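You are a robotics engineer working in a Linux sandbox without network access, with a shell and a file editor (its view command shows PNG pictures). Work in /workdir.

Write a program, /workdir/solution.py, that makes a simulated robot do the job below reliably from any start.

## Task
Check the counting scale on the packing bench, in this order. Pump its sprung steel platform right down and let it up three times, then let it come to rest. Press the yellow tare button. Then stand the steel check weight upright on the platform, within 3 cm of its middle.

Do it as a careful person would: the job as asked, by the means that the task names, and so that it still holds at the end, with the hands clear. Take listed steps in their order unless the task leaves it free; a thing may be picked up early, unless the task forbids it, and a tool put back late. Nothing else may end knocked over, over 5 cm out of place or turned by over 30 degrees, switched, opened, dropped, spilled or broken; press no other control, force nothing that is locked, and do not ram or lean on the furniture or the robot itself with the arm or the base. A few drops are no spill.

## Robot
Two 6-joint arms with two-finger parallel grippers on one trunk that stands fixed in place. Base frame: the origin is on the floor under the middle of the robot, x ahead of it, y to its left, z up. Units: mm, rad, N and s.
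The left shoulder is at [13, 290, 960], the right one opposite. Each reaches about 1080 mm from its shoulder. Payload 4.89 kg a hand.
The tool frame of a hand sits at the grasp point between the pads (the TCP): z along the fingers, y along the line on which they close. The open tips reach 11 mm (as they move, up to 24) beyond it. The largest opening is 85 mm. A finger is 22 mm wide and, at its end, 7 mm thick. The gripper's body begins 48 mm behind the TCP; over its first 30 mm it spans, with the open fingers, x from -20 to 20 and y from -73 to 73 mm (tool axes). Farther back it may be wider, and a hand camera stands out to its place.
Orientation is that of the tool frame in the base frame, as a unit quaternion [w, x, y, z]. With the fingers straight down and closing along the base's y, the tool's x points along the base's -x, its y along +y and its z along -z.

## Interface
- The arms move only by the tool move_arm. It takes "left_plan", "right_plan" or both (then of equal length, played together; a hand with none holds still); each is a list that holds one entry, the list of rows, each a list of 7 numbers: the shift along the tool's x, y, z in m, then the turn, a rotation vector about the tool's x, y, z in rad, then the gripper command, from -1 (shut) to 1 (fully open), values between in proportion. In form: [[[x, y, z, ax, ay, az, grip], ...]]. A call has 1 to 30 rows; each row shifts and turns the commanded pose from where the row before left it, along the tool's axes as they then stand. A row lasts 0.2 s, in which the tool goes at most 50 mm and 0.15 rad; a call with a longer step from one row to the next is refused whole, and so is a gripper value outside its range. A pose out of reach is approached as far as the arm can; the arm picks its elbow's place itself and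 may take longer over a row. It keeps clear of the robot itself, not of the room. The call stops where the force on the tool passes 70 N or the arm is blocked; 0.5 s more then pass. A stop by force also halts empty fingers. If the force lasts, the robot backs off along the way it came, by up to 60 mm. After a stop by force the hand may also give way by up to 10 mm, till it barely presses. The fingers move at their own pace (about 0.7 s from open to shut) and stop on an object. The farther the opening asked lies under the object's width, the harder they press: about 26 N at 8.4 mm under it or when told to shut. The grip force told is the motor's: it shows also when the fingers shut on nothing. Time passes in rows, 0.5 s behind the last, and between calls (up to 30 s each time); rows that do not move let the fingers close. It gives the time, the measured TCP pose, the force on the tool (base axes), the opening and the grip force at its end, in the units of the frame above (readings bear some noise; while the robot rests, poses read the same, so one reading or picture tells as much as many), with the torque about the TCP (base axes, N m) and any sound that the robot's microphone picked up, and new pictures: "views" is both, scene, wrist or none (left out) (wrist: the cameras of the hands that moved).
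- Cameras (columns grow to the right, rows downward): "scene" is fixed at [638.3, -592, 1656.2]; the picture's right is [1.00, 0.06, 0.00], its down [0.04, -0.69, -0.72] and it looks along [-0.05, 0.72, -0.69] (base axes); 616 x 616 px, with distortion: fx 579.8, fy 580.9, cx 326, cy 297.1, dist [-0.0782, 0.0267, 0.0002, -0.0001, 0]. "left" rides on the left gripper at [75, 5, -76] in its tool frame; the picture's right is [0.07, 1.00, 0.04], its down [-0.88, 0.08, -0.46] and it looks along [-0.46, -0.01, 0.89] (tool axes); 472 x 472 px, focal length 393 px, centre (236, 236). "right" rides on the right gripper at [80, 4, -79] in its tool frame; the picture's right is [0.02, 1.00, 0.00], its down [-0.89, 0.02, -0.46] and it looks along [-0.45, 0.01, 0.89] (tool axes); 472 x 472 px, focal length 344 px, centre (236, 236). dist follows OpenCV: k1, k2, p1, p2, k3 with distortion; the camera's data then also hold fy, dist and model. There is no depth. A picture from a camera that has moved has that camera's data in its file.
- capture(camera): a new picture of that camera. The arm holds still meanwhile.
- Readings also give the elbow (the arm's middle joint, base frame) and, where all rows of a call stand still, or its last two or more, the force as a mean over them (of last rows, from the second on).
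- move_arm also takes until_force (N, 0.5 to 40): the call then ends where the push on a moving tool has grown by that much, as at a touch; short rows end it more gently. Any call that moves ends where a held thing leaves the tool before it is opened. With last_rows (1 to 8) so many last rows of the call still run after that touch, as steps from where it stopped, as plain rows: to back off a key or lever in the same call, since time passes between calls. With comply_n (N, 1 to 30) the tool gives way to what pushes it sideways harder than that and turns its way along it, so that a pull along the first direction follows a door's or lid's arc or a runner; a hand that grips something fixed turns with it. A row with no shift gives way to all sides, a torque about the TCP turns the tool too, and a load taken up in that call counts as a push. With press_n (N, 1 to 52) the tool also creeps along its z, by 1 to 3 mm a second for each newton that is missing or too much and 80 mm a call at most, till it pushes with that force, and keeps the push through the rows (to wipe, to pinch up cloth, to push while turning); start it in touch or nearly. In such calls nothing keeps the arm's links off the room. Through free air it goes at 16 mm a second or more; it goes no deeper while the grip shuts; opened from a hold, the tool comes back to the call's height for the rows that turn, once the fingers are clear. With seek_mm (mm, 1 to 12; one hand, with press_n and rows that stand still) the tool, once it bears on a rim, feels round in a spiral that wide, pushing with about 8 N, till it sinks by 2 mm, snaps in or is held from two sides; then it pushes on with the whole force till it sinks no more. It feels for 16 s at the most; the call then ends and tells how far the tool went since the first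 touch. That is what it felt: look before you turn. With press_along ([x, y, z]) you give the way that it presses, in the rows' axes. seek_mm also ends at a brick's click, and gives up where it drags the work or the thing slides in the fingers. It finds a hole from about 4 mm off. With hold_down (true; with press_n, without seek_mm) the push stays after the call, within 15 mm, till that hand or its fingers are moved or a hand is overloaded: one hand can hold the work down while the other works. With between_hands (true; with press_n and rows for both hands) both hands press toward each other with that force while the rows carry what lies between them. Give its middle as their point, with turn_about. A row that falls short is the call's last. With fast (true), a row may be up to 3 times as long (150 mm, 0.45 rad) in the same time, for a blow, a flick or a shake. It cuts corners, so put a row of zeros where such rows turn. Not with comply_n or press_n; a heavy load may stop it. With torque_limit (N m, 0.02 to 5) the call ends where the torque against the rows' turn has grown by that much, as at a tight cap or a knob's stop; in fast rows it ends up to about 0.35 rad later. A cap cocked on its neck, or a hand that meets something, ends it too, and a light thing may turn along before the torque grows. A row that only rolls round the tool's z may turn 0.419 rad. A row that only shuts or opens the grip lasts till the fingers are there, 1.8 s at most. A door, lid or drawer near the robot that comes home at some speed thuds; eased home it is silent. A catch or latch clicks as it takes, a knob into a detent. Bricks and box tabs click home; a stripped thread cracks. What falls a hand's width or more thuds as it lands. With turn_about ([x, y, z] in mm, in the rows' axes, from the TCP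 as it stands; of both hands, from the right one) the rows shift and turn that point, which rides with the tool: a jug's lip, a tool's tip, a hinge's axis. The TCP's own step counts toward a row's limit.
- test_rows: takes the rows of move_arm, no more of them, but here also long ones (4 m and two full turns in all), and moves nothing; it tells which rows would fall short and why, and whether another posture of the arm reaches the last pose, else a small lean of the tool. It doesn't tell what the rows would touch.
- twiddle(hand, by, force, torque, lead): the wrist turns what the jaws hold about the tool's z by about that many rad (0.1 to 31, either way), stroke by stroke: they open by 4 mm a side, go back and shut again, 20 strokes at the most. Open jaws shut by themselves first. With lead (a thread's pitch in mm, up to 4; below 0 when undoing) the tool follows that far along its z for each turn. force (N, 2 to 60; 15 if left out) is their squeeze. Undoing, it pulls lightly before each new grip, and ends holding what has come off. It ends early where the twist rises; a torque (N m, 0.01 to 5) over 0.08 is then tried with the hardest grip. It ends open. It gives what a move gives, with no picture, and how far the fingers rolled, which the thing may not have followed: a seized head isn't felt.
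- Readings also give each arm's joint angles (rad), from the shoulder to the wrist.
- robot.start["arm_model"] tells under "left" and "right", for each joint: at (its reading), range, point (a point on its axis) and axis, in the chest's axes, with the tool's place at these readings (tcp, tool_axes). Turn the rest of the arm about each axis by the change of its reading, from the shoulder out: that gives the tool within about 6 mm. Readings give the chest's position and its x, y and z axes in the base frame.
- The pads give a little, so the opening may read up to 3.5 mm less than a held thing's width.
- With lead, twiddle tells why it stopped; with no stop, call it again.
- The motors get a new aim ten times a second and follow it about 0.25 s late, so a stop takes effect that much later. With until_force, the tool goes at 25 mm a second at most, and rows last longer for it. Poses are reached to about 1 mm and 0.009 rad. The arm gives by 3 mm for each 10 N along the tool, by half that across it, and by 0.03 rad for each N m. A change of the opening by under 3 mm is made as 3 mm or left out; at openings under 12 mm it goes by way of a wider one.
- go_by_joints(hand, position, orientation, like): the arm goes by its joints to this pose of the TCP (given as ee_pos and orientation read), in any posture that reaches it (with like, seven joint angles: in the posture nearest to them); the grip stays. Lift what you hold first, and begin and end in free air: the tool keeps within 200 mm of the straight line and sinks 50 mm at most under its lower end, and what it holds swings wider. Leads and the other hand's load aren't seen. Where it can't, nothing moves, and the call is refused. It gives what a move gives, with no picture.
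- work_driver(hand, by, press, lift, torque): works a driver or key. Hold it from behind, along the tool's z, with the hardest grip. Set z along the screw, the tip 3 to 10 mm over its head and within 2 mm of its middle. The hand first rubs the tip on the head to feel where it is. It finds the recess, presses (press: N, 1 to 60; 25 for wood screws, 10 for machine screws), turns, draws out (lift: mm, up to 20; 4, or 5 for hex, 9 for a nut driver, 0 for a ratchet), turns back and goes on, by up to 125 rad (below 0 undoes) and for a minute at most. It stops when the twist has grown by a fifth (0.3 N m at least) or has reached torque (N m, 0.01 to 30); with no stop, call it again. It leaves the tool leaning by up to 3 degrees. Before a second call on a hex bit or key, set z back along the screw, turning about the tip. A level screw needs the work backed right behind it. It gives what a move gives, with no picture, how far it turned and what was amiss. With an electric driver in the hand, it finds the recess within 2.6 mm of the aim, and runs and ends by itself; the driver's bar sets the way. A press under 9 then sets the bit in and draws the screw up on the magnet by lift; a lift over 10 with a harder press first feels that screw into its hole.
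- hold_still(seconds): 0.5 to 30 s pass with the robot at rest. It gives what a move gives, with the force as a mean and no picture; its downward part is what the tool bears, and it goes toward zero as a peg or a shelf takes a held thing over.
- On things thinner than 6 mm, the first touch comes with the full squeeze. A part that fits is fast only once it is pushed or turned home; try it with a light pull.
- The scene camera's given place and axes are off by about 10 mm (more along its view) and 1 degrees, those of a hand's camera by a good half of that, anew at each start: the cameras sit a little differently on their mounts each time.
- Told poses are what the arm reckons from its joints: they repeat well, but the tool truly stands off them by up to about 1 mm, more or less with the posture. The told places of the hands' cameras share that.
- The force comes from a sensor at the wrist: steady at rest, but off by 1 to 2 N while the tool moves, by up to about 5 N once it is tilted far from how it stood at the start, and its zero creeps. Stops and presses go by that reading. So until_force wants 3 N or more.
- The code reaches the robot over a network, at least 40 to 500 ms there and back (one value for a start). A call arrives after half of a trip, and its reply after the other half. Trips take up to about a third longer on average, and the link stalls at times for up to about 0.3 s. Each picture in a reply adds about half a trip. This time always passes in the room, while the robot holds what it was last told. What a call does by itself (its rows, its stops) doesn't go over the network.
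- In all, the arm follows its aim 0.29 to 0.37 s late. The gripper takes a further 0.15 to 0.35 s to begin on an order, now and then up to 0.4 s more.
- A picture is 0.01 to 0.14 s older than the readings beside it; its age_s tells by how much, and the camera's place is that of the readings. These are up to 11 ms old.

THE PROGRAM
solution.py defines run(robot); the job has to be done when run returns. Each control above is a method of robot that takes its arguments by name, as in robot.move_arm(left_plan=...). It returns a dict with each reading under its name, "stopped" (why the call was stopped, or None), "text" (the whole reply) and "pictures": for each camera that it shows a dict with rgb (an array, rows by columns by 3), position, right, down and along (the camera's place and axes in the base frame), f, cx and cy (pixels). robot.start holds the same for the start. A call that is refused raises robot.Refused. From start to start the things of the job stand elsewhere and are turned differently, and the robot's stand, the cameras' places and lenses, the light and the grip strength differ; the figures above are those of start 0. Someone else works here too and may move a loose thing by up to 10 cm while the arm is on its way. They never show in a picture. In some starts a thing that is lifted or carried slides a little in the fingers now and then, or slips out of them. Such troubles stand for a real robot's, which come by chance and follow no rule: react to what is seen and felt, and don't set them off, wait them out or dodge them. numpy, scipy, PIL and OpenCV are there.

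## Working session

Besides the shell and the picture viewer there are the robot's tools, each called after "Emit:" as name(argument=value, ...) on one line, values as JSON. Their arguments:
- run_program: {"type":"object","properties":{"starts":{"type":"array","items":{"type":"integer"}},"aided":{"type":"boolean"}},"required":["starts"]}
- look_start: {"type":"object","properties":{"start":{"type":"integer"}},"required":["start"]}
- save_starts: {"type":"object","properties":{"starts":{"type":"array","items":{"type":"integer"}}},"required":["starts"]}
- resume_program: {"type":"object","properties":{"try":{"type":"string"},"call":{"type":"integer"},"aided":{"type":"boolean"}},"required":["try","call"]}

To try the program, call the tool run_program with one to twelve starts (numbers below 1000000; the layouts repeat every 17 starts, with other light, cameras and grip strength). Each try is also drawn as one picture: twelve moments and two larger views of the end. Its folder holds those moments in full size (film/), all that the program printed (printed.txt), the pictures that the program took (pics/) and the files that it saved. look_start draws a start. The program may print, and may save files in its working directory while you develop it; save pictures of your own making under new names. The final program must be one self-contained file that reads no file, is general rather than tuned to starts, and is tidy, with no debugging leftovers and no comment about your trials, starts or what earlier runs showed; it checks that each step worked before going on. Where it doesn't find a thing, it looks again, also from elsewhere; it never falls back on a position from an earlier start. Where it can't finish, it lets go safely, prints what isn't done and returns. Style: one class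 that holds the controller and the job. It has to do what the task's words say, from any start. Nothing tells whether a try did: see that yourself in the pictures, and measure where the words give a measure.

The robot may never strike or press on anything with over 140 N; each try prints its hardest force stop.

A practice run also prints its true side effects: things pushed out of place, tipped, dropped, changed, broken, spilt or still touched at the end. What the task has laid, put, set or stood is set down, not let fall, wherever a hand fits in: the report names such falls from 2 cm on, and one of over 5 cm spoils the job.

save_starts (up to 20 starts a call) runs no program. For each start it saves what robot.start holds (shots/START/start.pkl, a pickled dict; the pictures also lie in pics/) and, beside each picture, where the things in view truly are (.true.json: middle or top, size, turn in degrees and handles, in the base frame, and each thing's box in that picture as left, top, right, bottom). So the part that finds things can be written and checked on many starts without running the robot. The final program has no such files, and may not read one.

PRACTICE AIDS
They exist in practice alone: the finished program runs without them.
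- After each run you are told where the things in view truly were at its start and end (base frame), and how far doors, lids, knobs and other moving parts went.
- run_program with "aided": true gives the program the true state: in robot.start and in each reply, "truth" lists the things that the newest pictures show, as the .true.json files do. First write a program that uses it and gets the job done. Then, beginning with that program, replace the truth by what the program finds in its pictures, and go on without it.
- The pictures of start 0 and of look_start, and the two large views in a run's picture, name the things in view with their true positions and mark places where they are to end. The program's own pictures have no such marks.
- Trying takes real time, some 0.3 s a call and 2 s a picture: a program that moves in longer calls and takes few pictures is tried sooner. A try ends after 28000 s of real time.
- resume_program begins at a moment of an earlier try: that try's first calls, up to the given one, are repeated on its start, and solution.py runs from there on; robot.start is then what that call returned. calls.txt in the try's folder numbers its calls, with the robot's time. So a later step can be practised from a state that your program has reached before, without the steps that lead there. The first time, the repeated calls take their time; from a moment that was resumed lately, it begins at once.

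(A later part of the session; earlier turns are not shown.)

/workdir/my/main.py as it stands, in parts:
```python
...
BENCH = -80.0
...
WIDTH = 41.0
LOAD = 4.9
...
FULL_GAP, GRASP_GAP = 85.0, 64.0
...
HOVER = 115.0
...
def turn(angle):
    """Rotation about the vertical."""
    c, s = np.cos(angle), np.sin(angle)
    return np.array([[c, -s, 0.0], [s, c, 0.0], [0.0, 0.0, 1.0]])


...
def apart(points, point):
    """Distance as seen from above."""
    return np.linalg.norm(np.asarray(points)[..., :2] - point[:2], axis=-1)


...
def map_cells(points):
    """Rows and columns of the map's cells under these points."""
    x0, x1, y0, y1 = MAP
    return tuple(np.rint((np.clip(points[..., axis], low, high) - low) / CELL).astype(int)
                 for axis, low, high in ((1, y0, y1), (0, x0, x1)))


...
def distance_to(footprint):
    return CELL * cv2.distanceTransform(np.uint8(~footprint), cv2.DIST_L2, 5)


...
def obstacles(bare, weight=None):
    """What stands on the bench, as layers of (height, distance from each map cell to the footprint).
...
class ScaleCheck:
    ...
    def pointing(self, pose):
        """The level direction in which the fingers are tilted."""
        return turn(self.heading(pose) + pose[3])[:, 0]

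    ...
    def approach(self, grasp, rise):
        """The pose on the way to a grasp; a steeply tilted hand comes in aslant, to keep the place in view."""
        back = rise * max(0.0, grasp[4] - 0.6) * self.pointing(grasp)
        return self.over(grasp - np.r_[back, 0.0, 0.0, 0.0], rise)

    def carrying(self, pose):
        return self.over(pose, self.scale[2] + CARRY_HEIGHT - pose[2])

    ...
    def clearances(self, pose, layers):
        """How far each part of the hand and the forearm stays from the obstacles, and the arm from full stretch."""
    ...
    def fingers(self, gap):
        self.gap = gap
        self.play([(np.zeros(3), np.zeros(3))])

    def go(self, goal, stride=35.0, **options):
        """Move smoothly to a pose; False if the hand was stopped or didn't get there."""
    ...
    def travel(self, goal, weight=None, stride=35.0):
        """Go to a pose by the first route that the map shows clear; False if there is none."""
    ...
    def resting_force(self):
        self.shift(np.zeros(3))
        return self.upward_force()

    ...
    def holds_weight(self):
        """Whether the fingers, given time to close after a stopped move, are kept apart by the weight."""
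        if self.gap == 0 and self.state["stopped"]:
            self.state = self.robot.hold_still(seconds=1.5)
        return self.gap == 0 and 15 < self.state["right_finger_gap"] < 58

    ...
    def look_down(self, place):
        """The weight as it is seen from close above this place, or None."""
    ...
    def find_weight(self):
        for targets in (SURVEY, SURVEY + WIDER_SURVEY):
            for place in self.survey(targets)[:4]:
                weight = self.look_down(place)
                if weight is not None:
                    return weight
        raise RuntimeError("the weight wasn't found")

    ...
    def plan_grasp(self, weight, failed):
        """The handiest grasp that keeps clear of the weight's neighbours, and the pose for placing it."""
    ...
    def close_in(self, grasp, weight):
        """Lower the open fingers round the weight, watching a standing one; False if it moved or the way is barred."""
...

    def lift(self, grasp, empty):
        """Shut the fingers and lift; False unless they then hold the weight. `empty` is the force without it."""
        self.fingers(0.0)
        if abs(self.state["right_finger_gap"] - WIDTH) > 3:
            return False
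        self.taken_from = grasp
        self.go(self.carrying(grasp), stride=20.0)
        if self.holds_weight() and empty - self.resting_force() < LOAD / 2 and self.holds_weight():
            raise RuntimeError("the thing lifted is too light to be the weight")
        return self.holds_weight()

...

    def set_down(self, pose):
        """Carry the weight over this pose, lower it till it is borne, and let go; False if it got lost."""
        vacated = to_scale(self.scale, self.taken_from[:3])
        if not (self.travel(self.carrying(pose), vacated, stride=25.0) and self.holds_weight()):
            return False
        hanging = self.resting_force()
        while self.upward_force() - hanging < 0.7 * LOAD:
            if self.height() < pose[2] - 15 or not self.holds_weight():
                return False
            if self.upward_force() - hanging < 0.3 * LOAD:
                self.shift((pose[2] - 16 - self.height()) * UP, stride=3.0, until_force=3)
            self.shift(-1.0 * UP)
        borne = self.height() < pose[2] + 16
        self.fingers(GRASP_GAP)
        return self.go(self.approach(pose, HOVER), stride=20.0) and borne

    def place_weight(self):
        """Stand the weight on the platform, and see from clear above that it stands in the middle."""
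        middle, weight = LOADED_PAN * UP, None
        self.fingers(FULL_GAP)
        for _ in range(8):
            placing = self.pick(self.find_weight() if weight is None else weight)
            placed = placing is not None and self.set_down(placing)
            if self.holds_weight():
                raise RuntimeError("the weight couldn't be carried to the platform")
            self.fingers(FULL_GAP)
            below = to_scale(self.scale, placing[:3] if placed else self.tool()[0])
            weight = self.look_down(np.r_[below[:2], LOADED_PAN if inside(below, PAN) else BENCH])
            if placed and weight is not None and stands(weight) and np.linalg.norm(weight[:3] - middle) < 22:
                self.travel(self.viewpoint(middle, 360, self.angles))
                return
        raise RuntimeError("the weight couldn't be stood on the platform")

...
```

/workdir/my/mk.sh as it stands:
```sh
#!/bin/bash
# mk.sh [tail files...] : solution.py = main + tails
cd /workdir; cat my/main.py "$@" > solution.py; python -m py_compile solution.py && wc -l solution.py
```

Emit:
run_program(starts=[60,61,62,63,64,65,66,67,68,69,70,71])

```text
start 60: the program ran to its end; ended at 180 s after 86 calls; force stops 0; side effects: none; picture: runs/019_start60/film.png
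truly, at the start (base frame, mm): counting scale platform middle [722.0, -301.0, 960.0], slid to 0.0 (shut -2.0, open 14.0); counting scale tare button middle [553.0, -410.0, 946.0], slid to -0.0 (shut 0.0, open 5.0); five hundred gram check weight middle [907.0, -693.0, 911.0], turned 49.0 degrees; counting scale pan top [722.0, -301.0, 964.0], turned -84.0 degrees; finished sensor middle [595.0, -585.0, 921.0], turned -71.0 degrees
truly, at the end (base frame, mm): counting scale platform middle [722.0, -301.0, 958.0], slid to 2.0 (shut -2.0, open 14.0); counting scale tare button middle [553.0, -410.0, 946.0], slid to -0.0 (shut 0.0, open 5.0); five hundred gram check weight middle [729.0, -306.0, 989.0], turned 115.0 degrees; counting scale pan top [722.0, -301.0, 962.0], turned -84.0 degrees; finished sensor middle [779.0, -519.0, 921.0], turned -83.0 degrees; finished sensor middle [595.0, -585.0, 921.0], turned -71.0 degrees
truly, parts that move: counting scale platform slides from -2 (shut) to 14 (open) mm: 0 at the start, 0 to 14 on the way, 2 at the end; counting scale tare button slides from 0 (shut) to 5 (open) mm: -0 at the start, -0 to 5 on the way, -0 at the end; pens drawer slides from 0 (shut) to 408 (open) mm: 0 at the start, 0 to 0 on the way, 0 at the end; blisters drawer slides from 0 (shut) to 408 (open) mm: 0 at the start, 0 to 0 on the way, 0 at the end; blister sealer ram slides from 0 (shut) to 55 (open) mm: 0 at the start, 0 to 0 on the way, 0 at the end; blister sealer heat switch turns from 0 (shut) to 90 (open) degrees: 0 at the start, 0 to 0 on the way, 0 at the end
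DBG scale [ 725.34 -301.76  965.62    4.82] 3
; survey [[408, 141], [231, -162], [302, -154]]; 0.85@410,139; 0.82@410,141; 0.84@410,140; 
STOP 123.7 stopped in row 9 (right hand): the held thing left the tool; the comma; 0.88@418,144; 0.84@419,143; 0.85@419,144; pick [-1.4   0.45 -2.84] 40.7; 0.75@6,6; Done: the platform is pumped, the scale is tared and the weight stands on it.

start 61: the program ran to its end; ended at 140 s after 71 calls; force stops 0; side effects: none; picture: runs/019_start61/film.png
truly, at the start (base frame, mm): counting scale platform middle [750.0, 234.0, 960.0], slid to 0.0 (shut -2.0, open 14.0); counting scale tare button middle [689.0, 42.0, 947.0], slid to -0.0 (shut 0.0, open 5.0); five hundred gram check weight middle [672.0, -13.0, 911.0], turned -117.0 degrees; counting scale pan top [750.0, 234.0, 964.0], turned -44.0 degrees
truly, at the end (base frame, mm): counting scale platform middle [750.0, 234.0, 959.0], slid to 2.0 (shut -2.0, open 14.0); counting scale tare button middle [689.0, 42.0, 947.0], slid to -0.0 (shut 0.0, open 5.0); five hundred gram check weight middle [747.0, 236.0, 989.0], turned -102.0 degrees; counting scale pan top [750.0, 234.0, 963.0], turned -44.0 degrees; finished sensor middle [804.0, 2.0, 921.0], turned -10.0 degrees; finished sensor middle [948.0, 162.0, 921.0], turned 12.0 degrees; finished sensor middle [769.0, -134.0, 921.0], turned 5.0 degrees
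truly, parts that move: counting scale platform slides from -2 (shut) to 14 (open) mm: 0 at the start, 0 to 14 on the way, 2 at the end; counting scale tare button slides from 0 (shut) to 5 (open) mm: -0 at the start, -0 to 5 on the way, -0 at the end; pens drawer slides from 0 (shut) to 408 (open) mm: 0 at the start, 0 to 0 on the way, 0 at the end; blisters drawer slides from 0 (shut) to 408 (open) mm: 0 at the start, 0 to 0 on the way, 0 at the end; blister sealer ram slides from 0 (shut) to 55 (open) mm: 0 at the start, 0 to 0 on the way, 0 at the end; labels drawer slides from 0 (shut) to 408 (open) mm: 0 at the start, 0 to 0 on the way, 0 at the end
DBG scale [748.73 234.51 964.73   5.52] 3
; survey [[116, -232], [244, -281], [172, -154]]; 0.92@117,-232; 0.90@117,-231; 0.90@117,-231; pick [0.6  0.85 3.14] 41.5; 0.75@-3,1; Done: the platform is pumped, the scale is tared and the weight stands on it.

start 62: the program ran to its end; ended at 144 s after 69 calls; force stops 0; side effects: none; picture: runs/019_start62/film.png
truly, at the start (base frame, mm): counting scale platform middle [724.0, 193.0, 964.0], slid to 0.0 (shut -2.0, open 14.0); counting scale tare button middle [660.0, 2.0, 950.0], slid to -0.0 (shut 0.0, open 5.0); five hundred gram check weight middle [794.0, -239.0, 915.0], turned -49.0 degrees; counting scale pan top [724.0, 193.0, 968.0], turned -45.0 degrees
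truly, at the end (base frame, mm): counting scale platform middle [724.0, 193.0, 962.0], slid to 2.0 (shut -2.0, open 14.0); counting scale tare button middle [660.0, 2.0, 950.0], slid to -0.0 (shut 0.0, open 5.0); five hundred gram check weight middle [722.0, 191.0, 993.0], turned -32.0 degrees; counting scale pan top [724.0, 193.0, 966.0], turned -45.0 degrees; finished sensor middle [721.0, -85.0, 925.0], turned -21.0 degrees; finished sensor middle [904.0, 111.0, 925.0], turned -42.0 degrees; finished sensor middle [836.0, -35.0, 925.0], turned -69.0 degrees
truly, parts that move: counting scale platform slides from -2 (shut) to 14 (open) mm: 0 at the start, 0 to 14 on the way, 2 at the end; counting scale tare button slides from 0 (shut) to 5 (open) mm: -0 at the start, -0 to 5 on the way, -0 at the end; pens drawer slides from 0 (shut) to 408 (open) mm: 0 at the start, 0 to 0 on the way, 0 at the end; blisters drawer slides from 0 (shut) to 408 (open) mm: 0 at the start, 0 to 0 on the way, 0 at the end; blister sealer ram slides from 0 (shut) to 55 (open) mm: 0 at the start, 0 to 0 on the way, 0 at the end; blister sealer heat switch turns from 0 (shut) to 90 (open) degrees: 0 at the start, 0 to 0 on the way, 0 at the end
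DBG scale [723.03 192.38 968.24   5.5 ] 3
; survey [[352, -254], [521, -14], [232, -184]]; 0.86@355,-255; 0.81@355,-256; 0.86@354,-256; pick [1.1  0.65 3.14] 42.0; 0.79@0,-2; Done: the platform is pumped, the scale is tared and the weight stands on it.

start 63: the program ran to its end; ended at 136 s after 70 calls; force stops 0; side effects: none; picture: runs/019_start63/film.png
truly, at the start (base frame, mm): counting scale platform middle [781.0, 109.0, 948.0], slid to 0.0 (shut -2.0, open 14.0); counting scale tare button middle [696.0, -73.0, 934.0], slid to -0.0 (shut 0.0, open 5.0); five hundred gram check weight middle [853.0, -413.0, 899.0], turned 161.0 degrees; counting scale pan top [781.0, 109.0, 952.0], turned -51.0 degrees; finished sensor middle [776.0, -275.0, 909.0], turned -8.0 degrees
truly, at the end (base frame, mm): counting scale platform middle [781.0, 109.0, 946.0], slid to 2.0 (shut -2.0, open 14.0); counting scale tare button middle [696.0, -73.0, 934.0], slid to -0.0 (shut 0.0, open 5.0); five hundred gram check weight middle [782.0, 111.0, 977.0], turned -159.0 degrees; counting scale pan top [781.0, 109.0, 950.0], turned -51.0 degrees
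truly, parts that move: counting scale platform slides from -2 (shut) to 14 (open) mm: 0 at the start, 0 to 14 on the way, 2 at the end; counting scale tare button slides from 0 (shut) to 5 (open) mm: -0 at the start, -0 to 5 on the way, -0 at the end; pens drawer slides from 0 (shut) to 408 (open) mm: 0 at the start, 0 to 0 on the way, 0 at the end; blisters drawer slides from 0 (shut) to 408 (open) mm: 0 at the start, 0 to 0 on the way, 0 at the end; blister sealer ram slides from 0 (shut) to 55 (open) mm: 0 at the start, 0 to 0 on the way, 0 at the end; blister sealer lever turns from 0 (shut) to 80 (open) degrees: -0 at the start, -0 to -0 on the way, -0 at the end
DBG scale [780.86 109.76 952.28   5.39] 3
; survey [[453, -271], [263, -218], [270, -272]]; 0.87@453,-270; 0.76@453,-268; 0.81@452,-271; pick [0.2  0.55 3.14] 41.6; 0.78@-0,3; Done: the platform is pumped, the scale is tared and the weight stands on it.

start 64: the program ran to its end; ended at 141 s after 71 calls; force stops 0; side effects: none; picture: runs/019_start64/film.png
truly, at the start (base frame, mm): counting scale platform middle [752.0, 188.0, 960.0], slid to 0.0 (shut -2.0, open 14.0); counting scale tare button middle [674.0, 2.0, 946.0], slid to -0.0 (shut 0.0, open 5.0); five hundred gram check weight middle [926.0, -400.0, 910.0], turned 160.0 degrees; counting scale pan top [752.0, 188.0, 964.0], turned -49.0 degrees
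truly, at the end (base frame, mm): counting scale platform middle [752.0, 188.0, 958.0], slid to 2.0 (shut -2.0, open 14.0); counting scale tare button middle [674.0, 2.0, 946.0], slid to -0.0 (shut 0.0, open 5.0); five hundred gram check weight middle [750.0, 187.0, 988.0], turned -156.0 degrees; counting scale pan top [752.0, 188.0, 962.0], turned -49.0 degrees
truly, parts that move: counting scale platform slides from -2 (shut) to 14 (open) mm: 0 at the start, 0 to 14 on the way, 2 at the end; counting scale tare button slides from 0 (shut) to 5 (open) mm: -0 at the start, -0 to 5 on the way, -0 at the end; pens drawer slides from 0 (shut) to 408 (open) mm: 0 at the start, 0 to 0 on the way, 0 at the end; blisters drawer slides from 0 (shut) to 408 (open) mm: 0 at the start, 0 to 0 on the way, 0 at the end; blister sealer ram slides from 0 (shut) to 55 (open) mm: 0 at the start, 0 to 0 on the way, 0 at the end
DBG scale [751.24 186.57 963.33   5.42] 3
; survey [[559, -252], [379, -276], [316, -86]]; 0.89@559,-252; 0.88@559,-252; 0.89@559,-252; pick [0.2  0.75 3.14] 41.6; 0.77@-1,0; Done: the platform is pumped, the scale is tared and the weight stands on it.

start 65: the program ran to its end; ended at 147 s after 71 calls; force stops 0; side effects: none; picture: runs/019_start65/film.png
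truly, at the start (base frame, mm): counting scale platform middle [661.0, 273.0, 958.0], slid to 0.0 (shut -2.0, open 14.0); counting scale tare button middle [620.0, 76.0, 944.0], slid to -0.0 (shut 0.0, open 5.0); five hundred gram check weight middle [1018.0, -313.0, 908.0], turned 123.0 degrees; counting scale pan top [661.0, 273.0, 962.0], turned -38.0 degrees
truly, at the end (base frame, mm): counting scale platform middle [661.0, 273.0, 956.0], slid to 2.0 (shut -2.0, open 14.0); counting scale tare button middle [620.0, 76.0, 944.0], slid to -0.0 (shut 0.0, open 5.0); five hundred gram check weight middle [658.0, 272.0, 986.0], turned 168.0 degrees; counting scale pan top [661.0, 273.0, 960.0], turned -38.0 degrees; finished sensor middle [856.0, -3.0, 919.0], turned -30.0 degrees
truly, parts that move: counting scale platform slides from -2 (shut) to 14 (open) mm: 0 at the start, 0 to 14 on the way, 2 at the end; counting scale tare button slides from 0 (shut) to 5 (open) mm: -0 at the start, -0 to 5 on the way, -0 at the end; pens drawer slides from 0 (shut) to 408 (open) mm: 0 at the start, 0 to 0 on the way, 0 at the end; blisters drawer slides from 0 (shut) to 408 (open) mm: 0 at the start, 0 to 0 on the way, 0 at the end; blister sealer ram slides from 0 (shut) to 55 (open) mm: 0 at the start, 0 to 0 on the way, 0 at the end; blister sealer lever turns from 0 (shut) to 80 (open) degrees: -0 at the start, -0 to -0 on the way, -0 at the end; blister sealer heat switch turns from 0 (shut) to 90 (open) degrees: 0 at the start, 0 to 0 on the way, 0 at the end
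DBG scale [659.2  271.97 961.81   5.62] 3
; survey [[642, -238], [426, -258], [366, -217]]; 0.86@644,-238; 0.87@644,-237; 0.89@644,-237; pick [0.2  0.95 3.14] 41.7; 0.75@-2,0; Done: the platform is pumped, the scale is tared and the weight stands on it.

start 66: the program ran to its end; ended at 147 s after 71 calls; force stops 0; side effects: none; picture: runs/019_start66/film.png
truly, at the start (base frame, mm): counting scale platform middle [734.0, 68.0, 963.0], slid to 0.0 (shut -2.0, open 14.0); counting scale tare button middle [649.0, -114.0, 950.0], slid to -0.0 (shut 0.0, open 5.0); five hundred gram check weight middle [924.0, -500.0, 914.0], turned 127.0 degrees; counting scale pan top [734.0, 68.0, 967.0], turned -52.0 degrees; finished sensor middle [736.0, -228.0, 924.0], turned -89.0 degrees
truly, at the end (base frame, mm): counting scale platform middle [734.0, 68.0, 962.0], slid to 2.0 (shut -2.0, open 14.0); counting scale tare button middle [649.0, -114.0, 950.0], slid to -0.0 (shut 0.0, open 5.0); five hundred gram check weight middle [733.0, 67.0, 992.0], turned 164.0 degrees; counting scale pan top [734.0, 68.0, 966.0], turned -52.0 degrees; finished sensor middle [736.0, -228.0, 924.0], turned -89.0 degrees
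truly, parts that move: counting scale platform slides from -2 (shut) to 14 (open) mm: 0 at the start, 0 to 14 on the way, 2 at the end; counting scale tare button slides from 0 (shut) to 5 (open) mm: -0 at the start, -0 to 5 on the way, -0 at the end; pens drawer slides from 0 (shut) to 408 (open) mm: 0 at the start, 0 to 0 on the way, 0 at the end; blisters drawer slides from 0 (shut) to 408 (open) mm: 0 at the start, 0 to 0 on the way, 0 at the end; blister sealer ram slides from 0 (shut) to 55 (open) mm: 0 at the start, 0 to 0 on the way, 0 at the end; blister sealer lever turns from 0 (shut) to 80 (open) degrees: -0 at the start, -0 to -0 on the way, -0 at the end; blister sealer heat switch turns from 0 (shut) to 90 (open) degrees: 0 at the start, 0 to 0 on the way, 0 at the end
DBG scale [732.95  68.25 968.24   5.38] 3
; survey [[562, -206], [268, -10], [255, -210]]; 0.89@565,-203; 0.92@564,-203; 0.93@564,-203; pick [0.5  0.85 3.14] 41.5; 0.80@-0,1; Done: the platform is pumped, the scale is tared and the weight stands on it.

start 67: the program ran to its end; ended at 144 s after 71 calls; force stops 0; side effects: none; picture: runs/019_start67/film.png
truly, at the start (base frame, mm): counting scale platform middle [747.0, 216.0, 965.0], slid to 0.0 (shut -2.0, open 14.0); counting scale tare button middle [694.0, 22.0, 951.0], slid to -0.0 (shut 0.0, open 5.0); five hundred gram check weight middle [959.0, -241.0, 915.0], turned -159.0 degrees; counting scale pan top [747.0, 216.0, 969.0], turned -42.0 degrees
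truly, at the end (base frame, mm): counting scale platform middle [747.0, 216.0, 963.0], slid to 2.0 (shut -2.0, open 14.0); counting scale tare button middle [694.0, 22.0, 951.0], slid to -0.0 (shut 0.0, open 5.0); five hundred gram check weight middle [747.0, 216.0, 993.0], turned -136.0 degrees; counting scale pan top [747.0, 216.0, 967.0], turned -42.0 degrees; finished sensor middle [896.0, -88.0, 926.0], turned -1.0 degrees; finished sensor middle [795.0, -167.0, 926.0], turned -33.0 degrees
truly, parts that move: counting scale platform slides from -2 (shut) to 14 (open) mm: 0 at the start, 0 to 14 on the way, 2 at the end; counting scale tare button slides from 0 (shut) to 5 (open) mm: -0 at the start, -0 to 5 on the way, -0 at the end; pens drawer slides from 0 (shut) to 408 (open) mm: 0 at the start, 0 to 0 on the way, 0 at the end; blisters drawer slides from 0 (shut) to 408 (open) mm: 0 at the start, 0 to 0 on the way, 0 at the end; blister sealer ram slides from 0 (shut) to 55 (open) mm: 0 at the start, 0 to 0 on the way, 0 at the end
DBG scale [747.31 216.8  968.86   5.55] 3
; survey [[461, -200], [352, -107], [252, -274]]; 0.85@464,-199; 0.77@463,-199; 0.80@463,-199; pick [0.8  0.55 3.14] 42.2; 0.78@-0,1; Done: the platform is pumped, the scale is tared and the weight stands on it.

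start 68: the program ran to its end; ended at 159 s after 81 calls; force stops 0; side effects: none; picture: runs/019_start68/film.png
truly, at the start (base frame, mm): counting scale platform middle [736.0, 252.0, 956.0], slid to 0.0 (shut -2.0, open 14.0); counting scale tare button middle [690.0, 56.0, 942.0], slid to -0.0 (shut 0.0, open 5.0); five hundred gram check weight middle [857.0, -161.0, 906.0], turned 136.0 degrees; counting scale pan top [736.0, 252.0, 960.0], turned -40.0 degrees
truly, at the end (base frame, mm): counting scale platform middle [736.0, 252.0, 954.0], slid to 2.0 (shut -2.0, open 14.0); counting scale tare button middle [690.0, 56.0, 942.0], slid to -0.0 (shut 0.0, open 5.0); five hundred gram check weight middle [736.0, 252.0, 984.0], turned 169.0 degrees; counting scale pan top [736.0, 252.0, 958.0], turned -40.0 degrees; finished sensor middle [834.0, 7.0, 917.0], turned -78.0 degrees; finished sensor middle [938.0, 74.0, 917.0], turned -3.0 degrees
truly, parts that move: counting scale platform slides from -2 (shut) to 14 (open) mm: 0 at the start, 0 to 14 on the way, 2 at the end; counting scale tare button slides from 0 (shut) to 5 (open) mm: -0 at the start, -0 to 5 on the way, -0 at the end; pens drawer slides from 0 (shut) to 408 (open) mm: 0 at the start, 0 to 0 on the way, 0 at the end; blisters drawer slides from 0 (shut) to 408 (open) mm: 0 at the start, 0 to 0 on the way, 0 at the end; blister sealer ram slides from 0 (shut) to 55 (open) mm: 0 at the start, 0 to 0 on the way, 0 at the end; blister sealer heat switch turns from 0 (shut) to 90 (open) degrees: 0 at the start, 0 to 0 on the way, 0 at the end
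DBG scale [735.95 249.84 960.33   5.59] 3
; survey [[357, -242], [256, -154], [242, -44]]; 0.86@357,-240; 0.73@356,-242; 0.85@404,-184; 0.69@404,-184; 0.87@405,-184; 0.89@404,-184; pick [0.2  0.65 3.14] 42.0; 0.73@-0,0; Done: the platform is pumped, the scale is tared and the weight stands on it.

start 69: the program ran to its end; ended at 171 s after 81 calls; force stops 0; side effects: none; picture: runs/019_start69/film.png
truly, at the start (base frame, mm): counting scale platform middle [736.0, 240.0, 947.0], slid to 0.0 (shut -2.0, open 14.0); counting scale tare button middle [680.0, 46.0, 933.0], slid to -0.0 (shut 0.0, open 5.0); five hundred gram check weight middle [930.0, -341.0, 898.0], turned -40.0 degrees; counting scale pan top [736.0, 240.0, 951.0], turned -43.0 degrees
truly, at the end (base frame, mm): counting scale platform middle [736.0, 240.0, 945.0], slid to 2.0 (shut -2.0, open 14.0); counting scale tare button middle [680.0, 46.0, 933.0], slid to -0.0 (shut 0.0, open 5.0); five hundred gram check weight middle [733.0, 238.0, 976.0], turned -5.0 degrees; counting scale pan top [736.0, 240.0, 949.0], turned -43.0 degrees; finished sensor middle [876.0, -80.0, 908.0], turned 13.0 degrees
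truly, parts that move: counting scale platform slides from -2 (shut) to 14 (open) mm: 0 at the start, 0 to 14 on the way, 2 at the end; counting scale tare button slides from 0 (shut) to 5 (open) mm: -0 at the start, -0 to 5 on the way, -0 at the end; pens drawer slides from 0 (shut) to 408 (open) mm: 0 at the start, 0 to 0 on the way, 0 at the end; blisters drawer slides from 0 (shut) to 408 (open) mm: 0 at the start, 0 to 0 on the way, 0 at the end; blister sealer ram slides from 0 (shut) to 55 (open) mm: 0 at the start, 0 to 0 on the way, 0 at the end
DBG scale [734.44 239.57 950.35   5.54] 3
; survey [[530, -298], [405, -282], [340, -244]]; 0.86@536,-297; 0.80@535,-298; 0.91@519,-249; 0.84@519,-249; 0.74@521,-249; 0.82@519,-250; pick [0.3  0.55 3.14] 42.1; 0.72@-0,-2; Done: the platform is pumped, the scale is tared and the weight stands on it.

start 70: the program ran to its end; ended at 162 s after 71 calls; force stops 0; side effects: none; picture: runs/019_start70/film.png
truly, at the start (base frame, mm): counting scale platform middle [734.0, 210.0, 957.0], slid to 0.0 (shut -2.0, open 14.0); counting scale tare button middle [673.0, 18.0, 943.0], slid to -0.0 (shut 0.0, open 5.0); five hundred gram check weight middle [999.0, -66.0, 907.0], turned 159.0 degrees; counting scale pan top [734.0, 210.0, 961.0], turned -44.0 degrees
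truly, at the end (base frame, mm): counting scale platform middle [734.0, 210.0, 955.0], slid to 2.0 (shut -2.0, open 14.0); counting scale tare button middle [673.0, 18.0, 943.0], slid to -0.0 (shut 0.0, open 5.0); five hundred gram check weight middle [740.0, 212.0, 985.0], turned -175.0 degrees; counting scale pan top [734.0, 210.0, 959.0], turned -44.0 degrees; finished sensor middle [766.0, -35.0, 918.0], turned 7.0 degrees
truly, parts that move: counting scale platform slides from -2 (shut) to 14 (open) mm: 0 at the start, 0 to 14 on the way, 2 at the end; counting scale tare button slides from 0 (shut) to 5 (open) mm: -0 at the start, -0 to 5 on the way, -0 at the end; pens drawer slides from 0 (shut) to 408 (open) mm: 0 at the start, 0 to 0 on the way, 0 at the end; blisters drawer slides from 0 (shut) to 408 (open) mm: 0 at the start, 0 to 0 on the way, 0 at the end; blister sealer ram slides from 0 (shut) to 55 (open) mm: 0 at the start, 0 to 0 on the way, 0 at the end; blister sealer lever turns from 0 (shut) to 80 (open) degrees: -0 at the start, -0 to -0 on the way, -0 at the end; blister sealer heat switch turns from 0 (shut) to 90 (open) degrees: 0 at the start, 0 to 0 on the way, 0 at the end
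DBG scale [734.34 210.26 960.55   5.51] 3
; survey [[382, -14], [314, -77], [202, 88]]; 0.81@382,-12; 0.91@383,-13; 0.86@383,-13; pick [-0.3   0.45 -3.14] 41.2; 0.76@3,6; Done: the platform is pumped, the scale is tared and the weight stands on it.

start 71: the program ran to its end; ended at 194 s after 99 calls; force stops 0; side effects: none; picture: runs/019_start71/film.png
truly, at the start (base frame, mm): counting scale platform middle [743.0, 236.0, 957.0], slid to 0.0 (shut -2.0, open 14.0); counting scale tare button middle [682.0, 44.0, 944.0], slid to -0.0 (shut 0.0, open 5.0); five hundred gram check weight middle [978.0, -52.0, 908.0], turned 31.0 degrees; counting scale pan top [743.0, 236.0, 961.0], turned -44.0 degrees
truly, at the end (base frame, mm): counting scale platform middle [743.0, 236.0, 956.0], slid to 2.0 (shut -2.0, open 14.0); counting scale tare button middle [682.0, 44.0, 944.0], slid to -0.0 (shut 0.0, open 5.0); five hundred gram check weight middle [741.0, 236.0, 986.0], turned 41.0 degrees; counting scale pan top [743.0, 236.0, 960.0], turned -44.0 degrees; finished sensor middle [870.0, 35.0, 918.0], turned -68.0 degrees
truly, parts that move: counting scale platform slides from -2 (shut) to 14 (open) mm: 0 at the start, 0 to 14 on the way, 2 at the end; counting scale tare button slides from 0 (shut) to 5 (open) mm: -0 at the start, -0 to 5 on the way, -0 at the end; pens drawer slides from 0 (shut) to 408 (open) mm: 0 at the start, 0 to 0 on the way, 0 at the end; blisters drawer slides from 0 (shut) to 408 (open) mm: 0 at the start, 0 to 0 on the way, 0 at the end; blister sealer ram slides from 0 (shut) to 55 (open) mm: 0 at the start, 0 to 0 on the way, 0 at the end; blister sealer heat switch turns from 0 (shut) to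 90 (open) degrees: 0 at the start, 0 to 0 on the way, 0 at the end
DBG scale [742.67 236.94 961.32   5.51] 3
; survey [[369, -44], [329, -202], [288, -140]]; 0.85@370,-44; 0.89@370,-42; 0.86@370,-42; 
STOP 111.2 stopped in row 7 (right hand): the held thing left the tool; the comma; 0.85@370,-48; g0.70,0.65,3.14; 0.91@370,-46; 0.88@370,-46; 
STOP 135.6 stopped in row 8 (right hand): the held thing left the tool; the comma; 0.83@375,-49; g-0.30,0.55,-3.14; 0.86@375,-47; 0.86@375,-47; pick [-0.3   0.55 -3.14] 41.2; 0.77@-0,-2; Done: the platform is pumped, the scale is tared and the weight stands on it.
```

```bash
cd /workdir && python - <<'E'
s=open('my/main.py').read()
old=s[s.index("    def lift(self, grasp, empty):"):s.index("    def set_down(self, pose):")]
new='''    def grip(self):
        """Shut the fingers; False unless they stop at the weight's width."""
        self.fingers(0.0)
        return abs(self.state["right_finger_gap"] - WIDTH) < 3

    def lift(self, grasp, empty):
        """Lift the weight to carrying height; False if it got lost. `empty` is the force without it."""
        self.taken_from = grasp
        self.go(self.carrying(grasp), stride=20.0)
        if self.holds_weight() and empty - self.resting_force() < LOAD / 2 and self.holds_weight():
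            raise RuntimeError("the thing lifted is too light to be the weight")
        return self.holds_weight()

    def pick(self, weight):
        """Take the weight up, following it if it moves; the pose for placing it, or None if it got lost."""
        failed = []
        for _ in range(6):
            self.fingers(GRASP_GAP)
            grasp, placing = self.plan_grasp(weight, failed)
            gripped = False
            if self.travel(self.approach(grasp, HOVER), weight):
                empty = self.resting_force()
                gripped = self.close_in(grasp, weight) and self.grip()
                if gripped and self.lift(grasp, empty):
                    return placing
                self.fingers(GRASP_GAP)
                self.go(self.approach(grasp, HOVER), stride=20.0)
            print("The weight slipped out as it was lifted." if gripped else "The weight wasn't reached where it was seen.")
            seen = self.look_down(weight)
            if seen is None:
                break
            failed = failed + [grasp] if not gripped and apart(seen, weight) < 6 else []
            weight = seen
        return None

'''
new=new.replace('''            print("The weight slipped out as it was lifted." if gripped else "The weight wasn't reached where it was seen.")
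''','''            print("The weight slipped out while lifted." if gripped else "The weight had moved or wasn't reached.")
''')
s=s.replace(old,new)
s=s.replace('''                raise RuntimeError("the weight couldn't be carried to the platform")
            self.fingers(FULL_GAP)
''','''                raise RuntimeError("the weight couldn't be carried to the platform")
            if placing is not None and not placed:
                print("The weight slipped out while carried, or wasn't felt to stand.")
            self.fingers(FULL_GAP)
''')
open('my/main.py','w').write(s)
E
cat my/exp_lay.py; echo ------; cat my/exp_rim.py
```

```text
import pickle
class Exp(ScaleCheck):
    only = None
    log = []
    label = None
    def picture(self, camera="right"):
        r = self.robot.capture(camera=camera); p = r["pictures"][camera]
        if self.label is not None:
            v = self.corrected(make_view(camera, p)); v.pop("image"); v["rgb"] = p["rgb"]
            t = [to_scale(self.scale, t["centre"]) for t in r.get("truth", []) if "weight" in t["name"]]
            self.log.append((v, self.label, t))
        return make_view(camera, p)
    def grasp_options(self, weight, failed):
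        for pose, cost in super().grasp_options(weight, failed):
            if self.only is None or self.only(pose, weight): yield pose, cost
    def place_weight(self):
        self.fingers(FULL_GAP)
        w = self.find_weight()
        self.only = lambda p, w: p[4] > 1.0
        self.pick(w)
        rng = np.random.default_rng(int(abs(w[0]) * 100))
        def laid(p, w): return abs(p[4] + 0.55) < 0.01 and (turn(self.scale[3]) @ w[3:]) @ self.pointing(p) > 0.99 and abs(abs(p[5]) - np.pi) < 0.01
        for cycle in range(4):
            if not self.holds_weight(): break
            self.only = laid
            for _ in range(60):
                a = rng.uniform(0, 6.28)
                place = [[rng.uniform(165, 230), rng.uniform(-200, -20), BENCH], [rng.uniform(200, 620), rng.uniform(-280, -100), BENCH], [rng.uniform(-40, 80), rng.uniform(-80, 0), LOADED_PAN]][min(cycle, 2) if cycle < 3 else 0]
                W = np.r_[place, np.cos(a), np.sin(a), 0]
                if place[2] == BENCH and distance_to(~self.bare)[map_cells(W[None, :3])][0] < 32: continue
                g = self.plan_grasp(W)
                if g is not None and (place[2] > BENCH or self.clearances(g, obstacles(self.bare, W)).min() > 6): break
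            else: continue
            self.only = None
            print("\nLAY", W.round(1), g[3:].round(2), self.set_down(g))
            W[3:] = turn(-self.scale[3]) @ self.pointing(g)
            self.fingers(FULL_GAP); self.label = W.copy()
            if place[2] == BENCH:
                self.search(MAP, "scene")
                for x, y in SURVEY[:2]:
                    if self.travel(self.viewpoint((x, y, BENCH), 480, (0.25, 0.9, np.pi))): self.search(MAP)
            self.look_down(W + np.r_[rng.uniform(-10, 10, 2), 0, 0, 0, 0]); self.label = None
            T = self.log[-1][2]; print("true", T and T[0].round(1))
            pickle.dump((self.scale, self.tones, self.log), open("lay.pkl", "wb"))
            if T: W[:2] = T[0][:2]
            self.only = laid if cycle < 3 else None
            placing = self.pick(W)
        self.only = None
        if placing is not None:
            print("\nFINAL", self.taken_from[3:].round(2), placing[3:].round(2), self.set_down(placing))
            self.look_down(np.r_[to_scale(self.scale, placing[:3])[:2], LOADED_PAN])
def run(robot):
    Exp(robot).run()
------


class Exp(ScaleCheck):
    drops = 2
    def where(self):
        for cam in ("right", "scene"):
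            for t in self.robot.capture(camera=cam).get("truth", []):
                if "weight" in t["name"]: return to_scale(self.scale, t["centre"]).round().tolist(), t.get("tilt")
    def set_down(self, pose):
        if self.drops == 0 or pose[4] != self.taken_from[4] or apart(to_scale(self.scale, pose[:3]), np.zeros(3)) > 20:
            return super().set_down(pose)
        self.drops -= 1
        rng = np.random.default_rng(int(abs(self.pose()[0]) * 1000))
        at = np.array([rng.uniform(124, 156), rng.uniform(-105, -50), CARRY_HEIGHT])
        way = -at * [1, 1, 0] / np.hypot(*at[:2])
        self.travel(np.r_[from_scale(self.scale, at - 70 * way), pose[3:]], to_scale(self.scale, self.taken_from[:3]), 25.0)
        self.go(np.r_[from_scale(self.scale, at - 25 * way), pose[3:]])
        self.gap = 60.0
        self.play([(self.tool()[1].T @ turn(self.scale[3]) @ way * 20, np.zeros(3))] * 3)
        self.state = self.robot.hold_still(seconds=3)
        print("\nDROP", at[:2].round(), self.where())
        return False
def run(robot):
    Exp(robot).run()
```

```bash
cd /workdir && cat > my/exp_lay2.py <<'E'


class Exp(ScaleCheck):
    only = None
    def grasp_options(self, weight, failed):
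        for pose, cost in super().grasp_options(weight, failed):
            if self.only is None or self.only(pose, weight): yield pose, cost
    def place_weight(self):
        self.fingers(FULL_GAP)
        w = self.find_weight()
        self.only = lambda p, w: p[4] > 1.0
        self.pick(w)
        rng = np.random.default_rng(int(abs(w[0]) * 100))
        self.only = lambda p, w: abs(p[4] + 0.55) < 0.01 and (turn(self.scale[3]) @ w[3:]) @ self.pointing(p) > 0.99 and abs(abs(p[5]) - np.pi) < 0.01
        for _ in range(60):
            a = rng.uniform(0, 6.28)
            W = np.r_[rng.uniform(170, 620), rng.uniform(-280, -60), BENCH, np.cos(a), np.sin(a), 0]
            if distance_to(~self.bare)[map_cells(W[None, :3])][0] < 32: continue
            try: g = self.plan_grasp(W, [])[0]
            except RuntimeError: continue
            if self.clearances(g, obstacles(self.bare, W)).min() > 6: break
        self.only = None
        print("\nLAY", W.round(1), g[3:].round(2), self.set_down(g))
        super().place_weight()
def run(robot):
    Exp(robot).run()
E
my/mk.sh my/dbg_tail.py my/exp_lay2.py
```

```text
1035 solution.py
```

Emit:
run_program(starts=[55,58,62,65,66], aided=true)

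```text
start 55: the program ran to its end; ended at 235 s after 101 calls; force stops 0; side effects: none; picture: runs/020_start55/film.png
truly, at the start (base frame, mm): counting scale platform middle [688.0, 202.0, 947.0], slid to 0.0 (shut -2.0, open 14.0); counting scale tare button middle [630.0, 10.0, 933.0], slid to -0.0 (shut 0.0, open 5.0); five hundred gram check weight middle [752.0, -202.0, 897.0], turned 122.0 degrees; counting scale pan top [688.0, 202.0, 951.0], turned -43.0 degrees
truly, at the end (base frame, mm): counting scale platform middle [688.0, 202.0, 945.0], slid to 2.0 (shut -2.0, open 14.0); counting scale tare button middle [630.0, 10.0, 933.0], slid to -0.0 (shut 0.0, open 5.0); five hundred gram check weight middle [688.0, 208.0, 975.0], turned -166.0 degrees; counting scale pan top [688.0, 202.0, 949.0], turned -43.0 degrees; finished sensor middle [763.0, -44.0, 908.0], turned -11.0 degrees; finished sensor middle [661.0, -95.0, 908.0], turned -70.0 degrees; finished sensor middle [880.0, 106.0, 908.0], turned -69.0 degrees
truly, parts that move: counting scale platform slides from -2 (shut) to 14 (open) mm: 0 at the start, 0 to 14 on the way, 2 at the end; counting scale tare button slides from 0 (shut) to 5 (open) mm: -0 at the start, -0 to 5 on the way, -0 at the end; pens drawer slides from 0 (shut) to 408 (open) mm: 0 at the start, 0 to 0 on the way, 0 at the end; blister sealer ram slides from 0 (shut) to 55 (open) mm: 0 at the start, 0 to 0 on the way, 0 at the end; blister sealer heat switch turns from 0 (shut) to 90 (open) degrees: 0 at the start, 0 to 0 on the way, 0 at the end
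DBG scale [686.31 203.26 950.46   5.53] 3
; survey [[322, -253], [170, -272], [213, -246]]; 0.88@323,-252; 0.92@323,-253; 0.93@323,-253; pick [0.3  1.05 3.14] 41.6; 
LAY [ 366.2 -108.6  -80.    -0.6   -0.8    0. ] [ 3.1  -0.55  3.14] True
survey [[364, -104], [213, -248], [832, -128]]; 0.81@364,-104 L-130; pick [ 3.1  -0.55  3.14] 41.6; 0.77@-4,3; Done: the platform is pumped, the scale is tared and the weight stands on it.

start 58: the program ran to its end; ended at 208 s after 100 calls; force stops 0; side effects: none; picture: runs/020_start58/film.png
truly, at the start (base frame, mm): counting scale platform middle [690.0, 225.0, 964.0], slid to 0.0 (shut -2.0, open 14.0); counting scale tare button middle [637.0, 31.0, 950.0], slid to -0.0 (shut 0.0, open 5.0); five hundred gram check weight middle [905.0, -380.0, 915.0], turned -123.0 degrees; counting scale pan top [690.0, 225.0, 968.0], turned -42.0 degrees; finished sensor middle [796.0, -216.0, 925.0], turned -5.0 degrees
truly, at the end (base frame, mm): counting scale platform middle [690.0, 225.0, 962.0], slid to 2.0 (shut -2.0, open 14.0); counting scale tare button middle [637.0, 31.0, 950.0], slid to -0.0 (shut 0.0, open 5.0); five hundred gram check weight middle [692.0, 230.0, 993.0], turned -47.0 degrees; counting scale pan top [690.0, 225.0, 966.0], turned -42.0 degrees
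truly, parts that move: counting scale platform slides from -2 (shut) to 14 (open) mm: 0 at the start, 0 to 14 on the way, 2 at the end; counting scale tare button slides from 0 (shut) to 5 (open) mm: -0 at the start, -0 to 5 on the way, -0 at the end; pens drawer slides from 0 (shut) to 408 (open) mm: 0 at the start, 0 to 0 on the way, 0 at the end; blisters drawer slides from 0 (shut) to 408 (open) mm: 0 at the start, 0 to 0 on the way, 0 at the end; blister sealer ram slides from 0 (shut) to 55 (open) mm: 0 at the start, 0 to 0 on the way, 0 at the end; blister sealer lever turns from 0 (shut) to 80 (open) degrees: -0 at the start, -0 to -0 on the way, -0 at the end; blister sealer heat switch turns from 0 (shut) to 90 (open) degrees: 0 at the start, 0 to 0 on the way, 0 at the end; labels drawer slides from 0 (shut) to 408 (open) mm: 0 at the start, 0 to 0 on the way, 0 at the end
DBG scale [690.07 224.16 967.94   5.55] 3
; survey [[565, -304], [-142, -179], [352, -86]]; 0.81@566,-303; 0.86@565,-303; 0.88@565,-303; pick [0.3  1.05 3.14] 40.5; 
LAY [ 204.8 -260.4  -80.    -0.3    1.     0. ] [ 0.8  -0.55  3.14] True
survey [[204, -260], [352, -86], [379, -130]]; 0.75@207,-258 L108; pick [ 0.8  -0.55  3.14] 41.2; 0.77@-3,6; Done: the platform is pumped, the scale is tared and the weight stands on it.

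start 62: the program ran to its end; ended at 255 s after 105 calls; force stops 0; side effects: none; picture: runs/020_start62/film.png
truly, at the start (base frame, mm): counting scale platform middle [724.0, 193.0, 964.0], slid to 0.0 (shut -2.0, open 14.0); counting scale tare button middle [660.0, 2.0, 950.0], slid to -0.0 (shut 0.0, open 5.0); five hundred gram check weight middle [794.0, -239.0, 915.0], turned -49.0 degrees; counting scale pan top [724.0, 193.0, 968.0], turned -45.0 degrees
truly, at the end (base frame, mm): counting scale platform middle [724.0, 193.0, 962.0], slid to 2.0 (shut -2.0, open 14.0); counting scale tare button middle [660.0, 2.0, 950.0], slid to -0.0 (shut 0.0, open 5.0); five hundred gram check weight middle [724.0, 199.0, 993.0], turned 7.0 degrees; counting scale pan top [724.0, 193.0, 966.0], turned -45.0 degrees; finished sensor middle [721.0, -85.0, 925.0], turned -21.0 degrees; finished sensor middle [904.0, 111.0, 925.0], turned -42.0 degrees; finished sensor middle [836.0, -35.0, 925.0], turned -69.0 degrees
truly, parts that move: counting scale platform slides from -2 (shut) to 14 (open) mm: 0 at the start, 0 to 14 on the way, 2 at the end; counting scale tare button slides from 0 (shut) to 5 (open) mm: -0 at the start, -0 to 5 on the way, -0 at the end; pens drawer slides from 0 (shut) to 408 (open) mm: 0 at the start, 0 to 0 on the way, 0 at the end; blisters drawer slides from 0 (shut) to 408 (open) mm: 0 at the start, 0 to 0 on the way, 0 at the end; blister sealer ram slides from 0 (shut) to 55 (open) mm: 0 at the start, 0 to 0 on the way, 0 at the end; blister sealer heat switch turns from 0 (shut) to 90 (open) degrees: 0 at the start, 0 to 0 on the way, 0 at the end
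DBG scale [722.87 192.35 968.43   5.5 ] 3
; survey [[352, -254], [521, -16], [232, -184]]; 0.87@354,-255; 0.88@354,-256; 0.91@354,-256; pick [0.6  1.05 3.14] 42.0; 
LAY [ 6.054e+02 -2.269e+02 -8.000e+01 -1.000e+00 -1.000e-01  0.000e+00] [ 2.6  -0.55  3.14] True
survey [[605, -229], [227, -191], [459, -176]]; 0.80@605,-231 L-173; pick [-0.5   0.95 -3.14] 40.9; 0.77@-4,6; Done: the platform is pumped, the scale is tared and the weight stands on it.

start 65: the program ran to its end; ended at 250 s after 102 calls; force stops 0; side effects: none; picture: runs/020_start65/film.png
truly, at the start (base frame, mm): counting scale platform middle [661.0, 273.0, 958.0], slid to 0.0 (shut -2.0, open 14.0); counting scale tare button middle [620.0, 76.0, 944.0], slid to -0.0 (shut 0.0, open 5.0); five hundred gram check weight middle [1018.0, -313.0, 908.0], turned 123.0 degrees; counting scale pan top [661.0, 273.0, 962.0], turned -38.0 degrees
truly, at the end (base frame, mm): counting scale platform middle [661.0, 273.0, 956.0], slid to 2.0 (shut -2.0, open 14.0); counting scale tare button middle [620.0, 76.0, 944.0], slid to -0.0 (shut 0.0, open 5.0); five hundred gram check weight middle [665.0, 272.0, 986.0], turned 115.0 degrees; counting scale pan top [661.0, 273.0, 960.0], turned -38.0 degrees; finished sensor middle [856.0, -3.0, 919.0], turned -30.0 degrees
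truly, parts that move: counting scale platform slides from -2 (shut) to 14 (open) mm: 0 at the start, 0 to 14 on the way, 2 at the end; counting scale tare button slides from 0 (shut) to 5 (open) mm: -0 at the start, -0 to 5 on the way, -0 at the end; pens drawer slides from 0 (shut) to 408 (open) mm: 0 at the start, 0 to 0 on the way, 0 at the end; blisters drawer slides from 0 (shut) to 408 (open) mm: 0 at the start, 0 to 0 on the way, 0 at the end; blister sealer ram slides from 0 (shut) to 55 (open) mm: 0 at the start, 0 to 0 on the way, 0 at the end; blister sealer lever turns from 0 (shut) to 80 (open) degrees: -0 at the start, -0 to -0 on the way, -0 at the end; blister sealer heat switch turns from 0 (shut) to 90 (open) degrees: 0 at the start, 0 to 0 on the way, 0 at the end; labels drawer slides from 0 (shut) to 408 (open) mm: 0 at the start, 0 to 0 on the way, 0 at the end
DBG scale [659.04 271.96 961.81   5.62] 3
; survey [[642, -238], [426, -256], [366, -218]]; 0.85@645,-237; 0.87@644,-237; 0.88@644,-237; pick [0.3  1.05 3.14] 40.5; 
LAY [ 2.175e+02 -2.228e+02 -8.000e+01  1.000e+00 -1.000e-01  0.000e+00] [-1.1  -0.55 -3.14] True
survey [[220, -229], [426, -257], [364, -218]]; 0.85@219,-227 L-5; pick [2.1  0.95 3.14] 41.7; 0.73@5,5; Done: the platform is pumped, the scale is tared and the weight stands on it.

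start 66: the program ran to its end; ended at 258 s after 107 calls; force stops 0; side effects: none; picture: runs/020_start66/film.png
truly, at the start (base frame, mm): counting scale platform middle [734.0, 68.0, 963.0], slid to 0.0 (shut -2.0, open 14.0); counting scale tare button middle [649.0, -114.0, 950.0], slid to -0.0 (shut 0.0, open 5.0); five hundred gram check weight middle [924.0, -500.0, 914.0], turned 127.0 degrees; counting scale pan top [734.0, 68.0, 967.0], turned -52.0 degrees; finished sensor middle [736.0, -228.0, 924.0], turned -89.0 degrees
truly, at the end (base frame, mm): counting scale platform middle [734.0, 68.0, 962.0], slid to 2.0 (shut -2.0, open 14.0); counting scale tare button middle [649.0, -114.0, 950.0], slid to -0.0 (shut 0.0, open 5.0); five hundred gram check weight middle [739.0, 66.0, 992.0], turned 21.0 degrees; counting scale pan top [734.0, 68.0, 966.0], turned -52.0 degrees; finished sensor middle [736.0, -228.0, 924.0], turned -89.0 degrees
truly, parts that move: counting scale platform slides from -2 (shut) to 14 (open) mm: 0 at the start, 0 to 14 on the way, 2 at the end; counting scale tare button slides from 0 (shut) to 5 (open) mm: -0 at the start, -0 to 5 on the way, -0 at the end; pens drawer slides from 0 (shut) to 408 (open) mm: 0 at the start, 0 to 0 on the way, 0 at the end; blisters drawer slides from 0 (shut) to 408 (open) mm: 0 at the start, 0 to 0 on the way, 0 at the end; blister sealer ram slides from 0 (shut) to 55 (open) mm: 0 at the start, 0 to 0 on the way, 0 at the end; blister sealer lever turns from 0 (shut) to 80 (open) degrees: -0 at the start, -0 to -0 on the way, -0 at the end; blister sealer heat switch turns from 0 (shut) to 90 (open) degrees: 0 at the start, 0 to 0 on the way, 0 at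 the end
DBG scale [732.98  68.29 968.24   5.38] 3
; survey [[562, -206], [268, -10], [286, -202]]; 0.89@564,-203; 0.89@564,-204; 0.89@564,-203; pick [0.4  1.05 3.14] 41.9; 
LAY [ 4.844e+02 -2.178e+02 -8.000e+01 -3.000e-01 -1.000e+00  0.000e+00] [-2.6  -0.55 -3.14] True
survey [[398, -312], [510, -224], [254, -210]]; 0.39@482,-252; 0.46@271,-233; 0.72@514,-226 L-114; pick [0.5  0.95 3.14] 41.2; 0.82@5,5; Done: the platform is pumped, the scale is tared and the weight stands on it.
```

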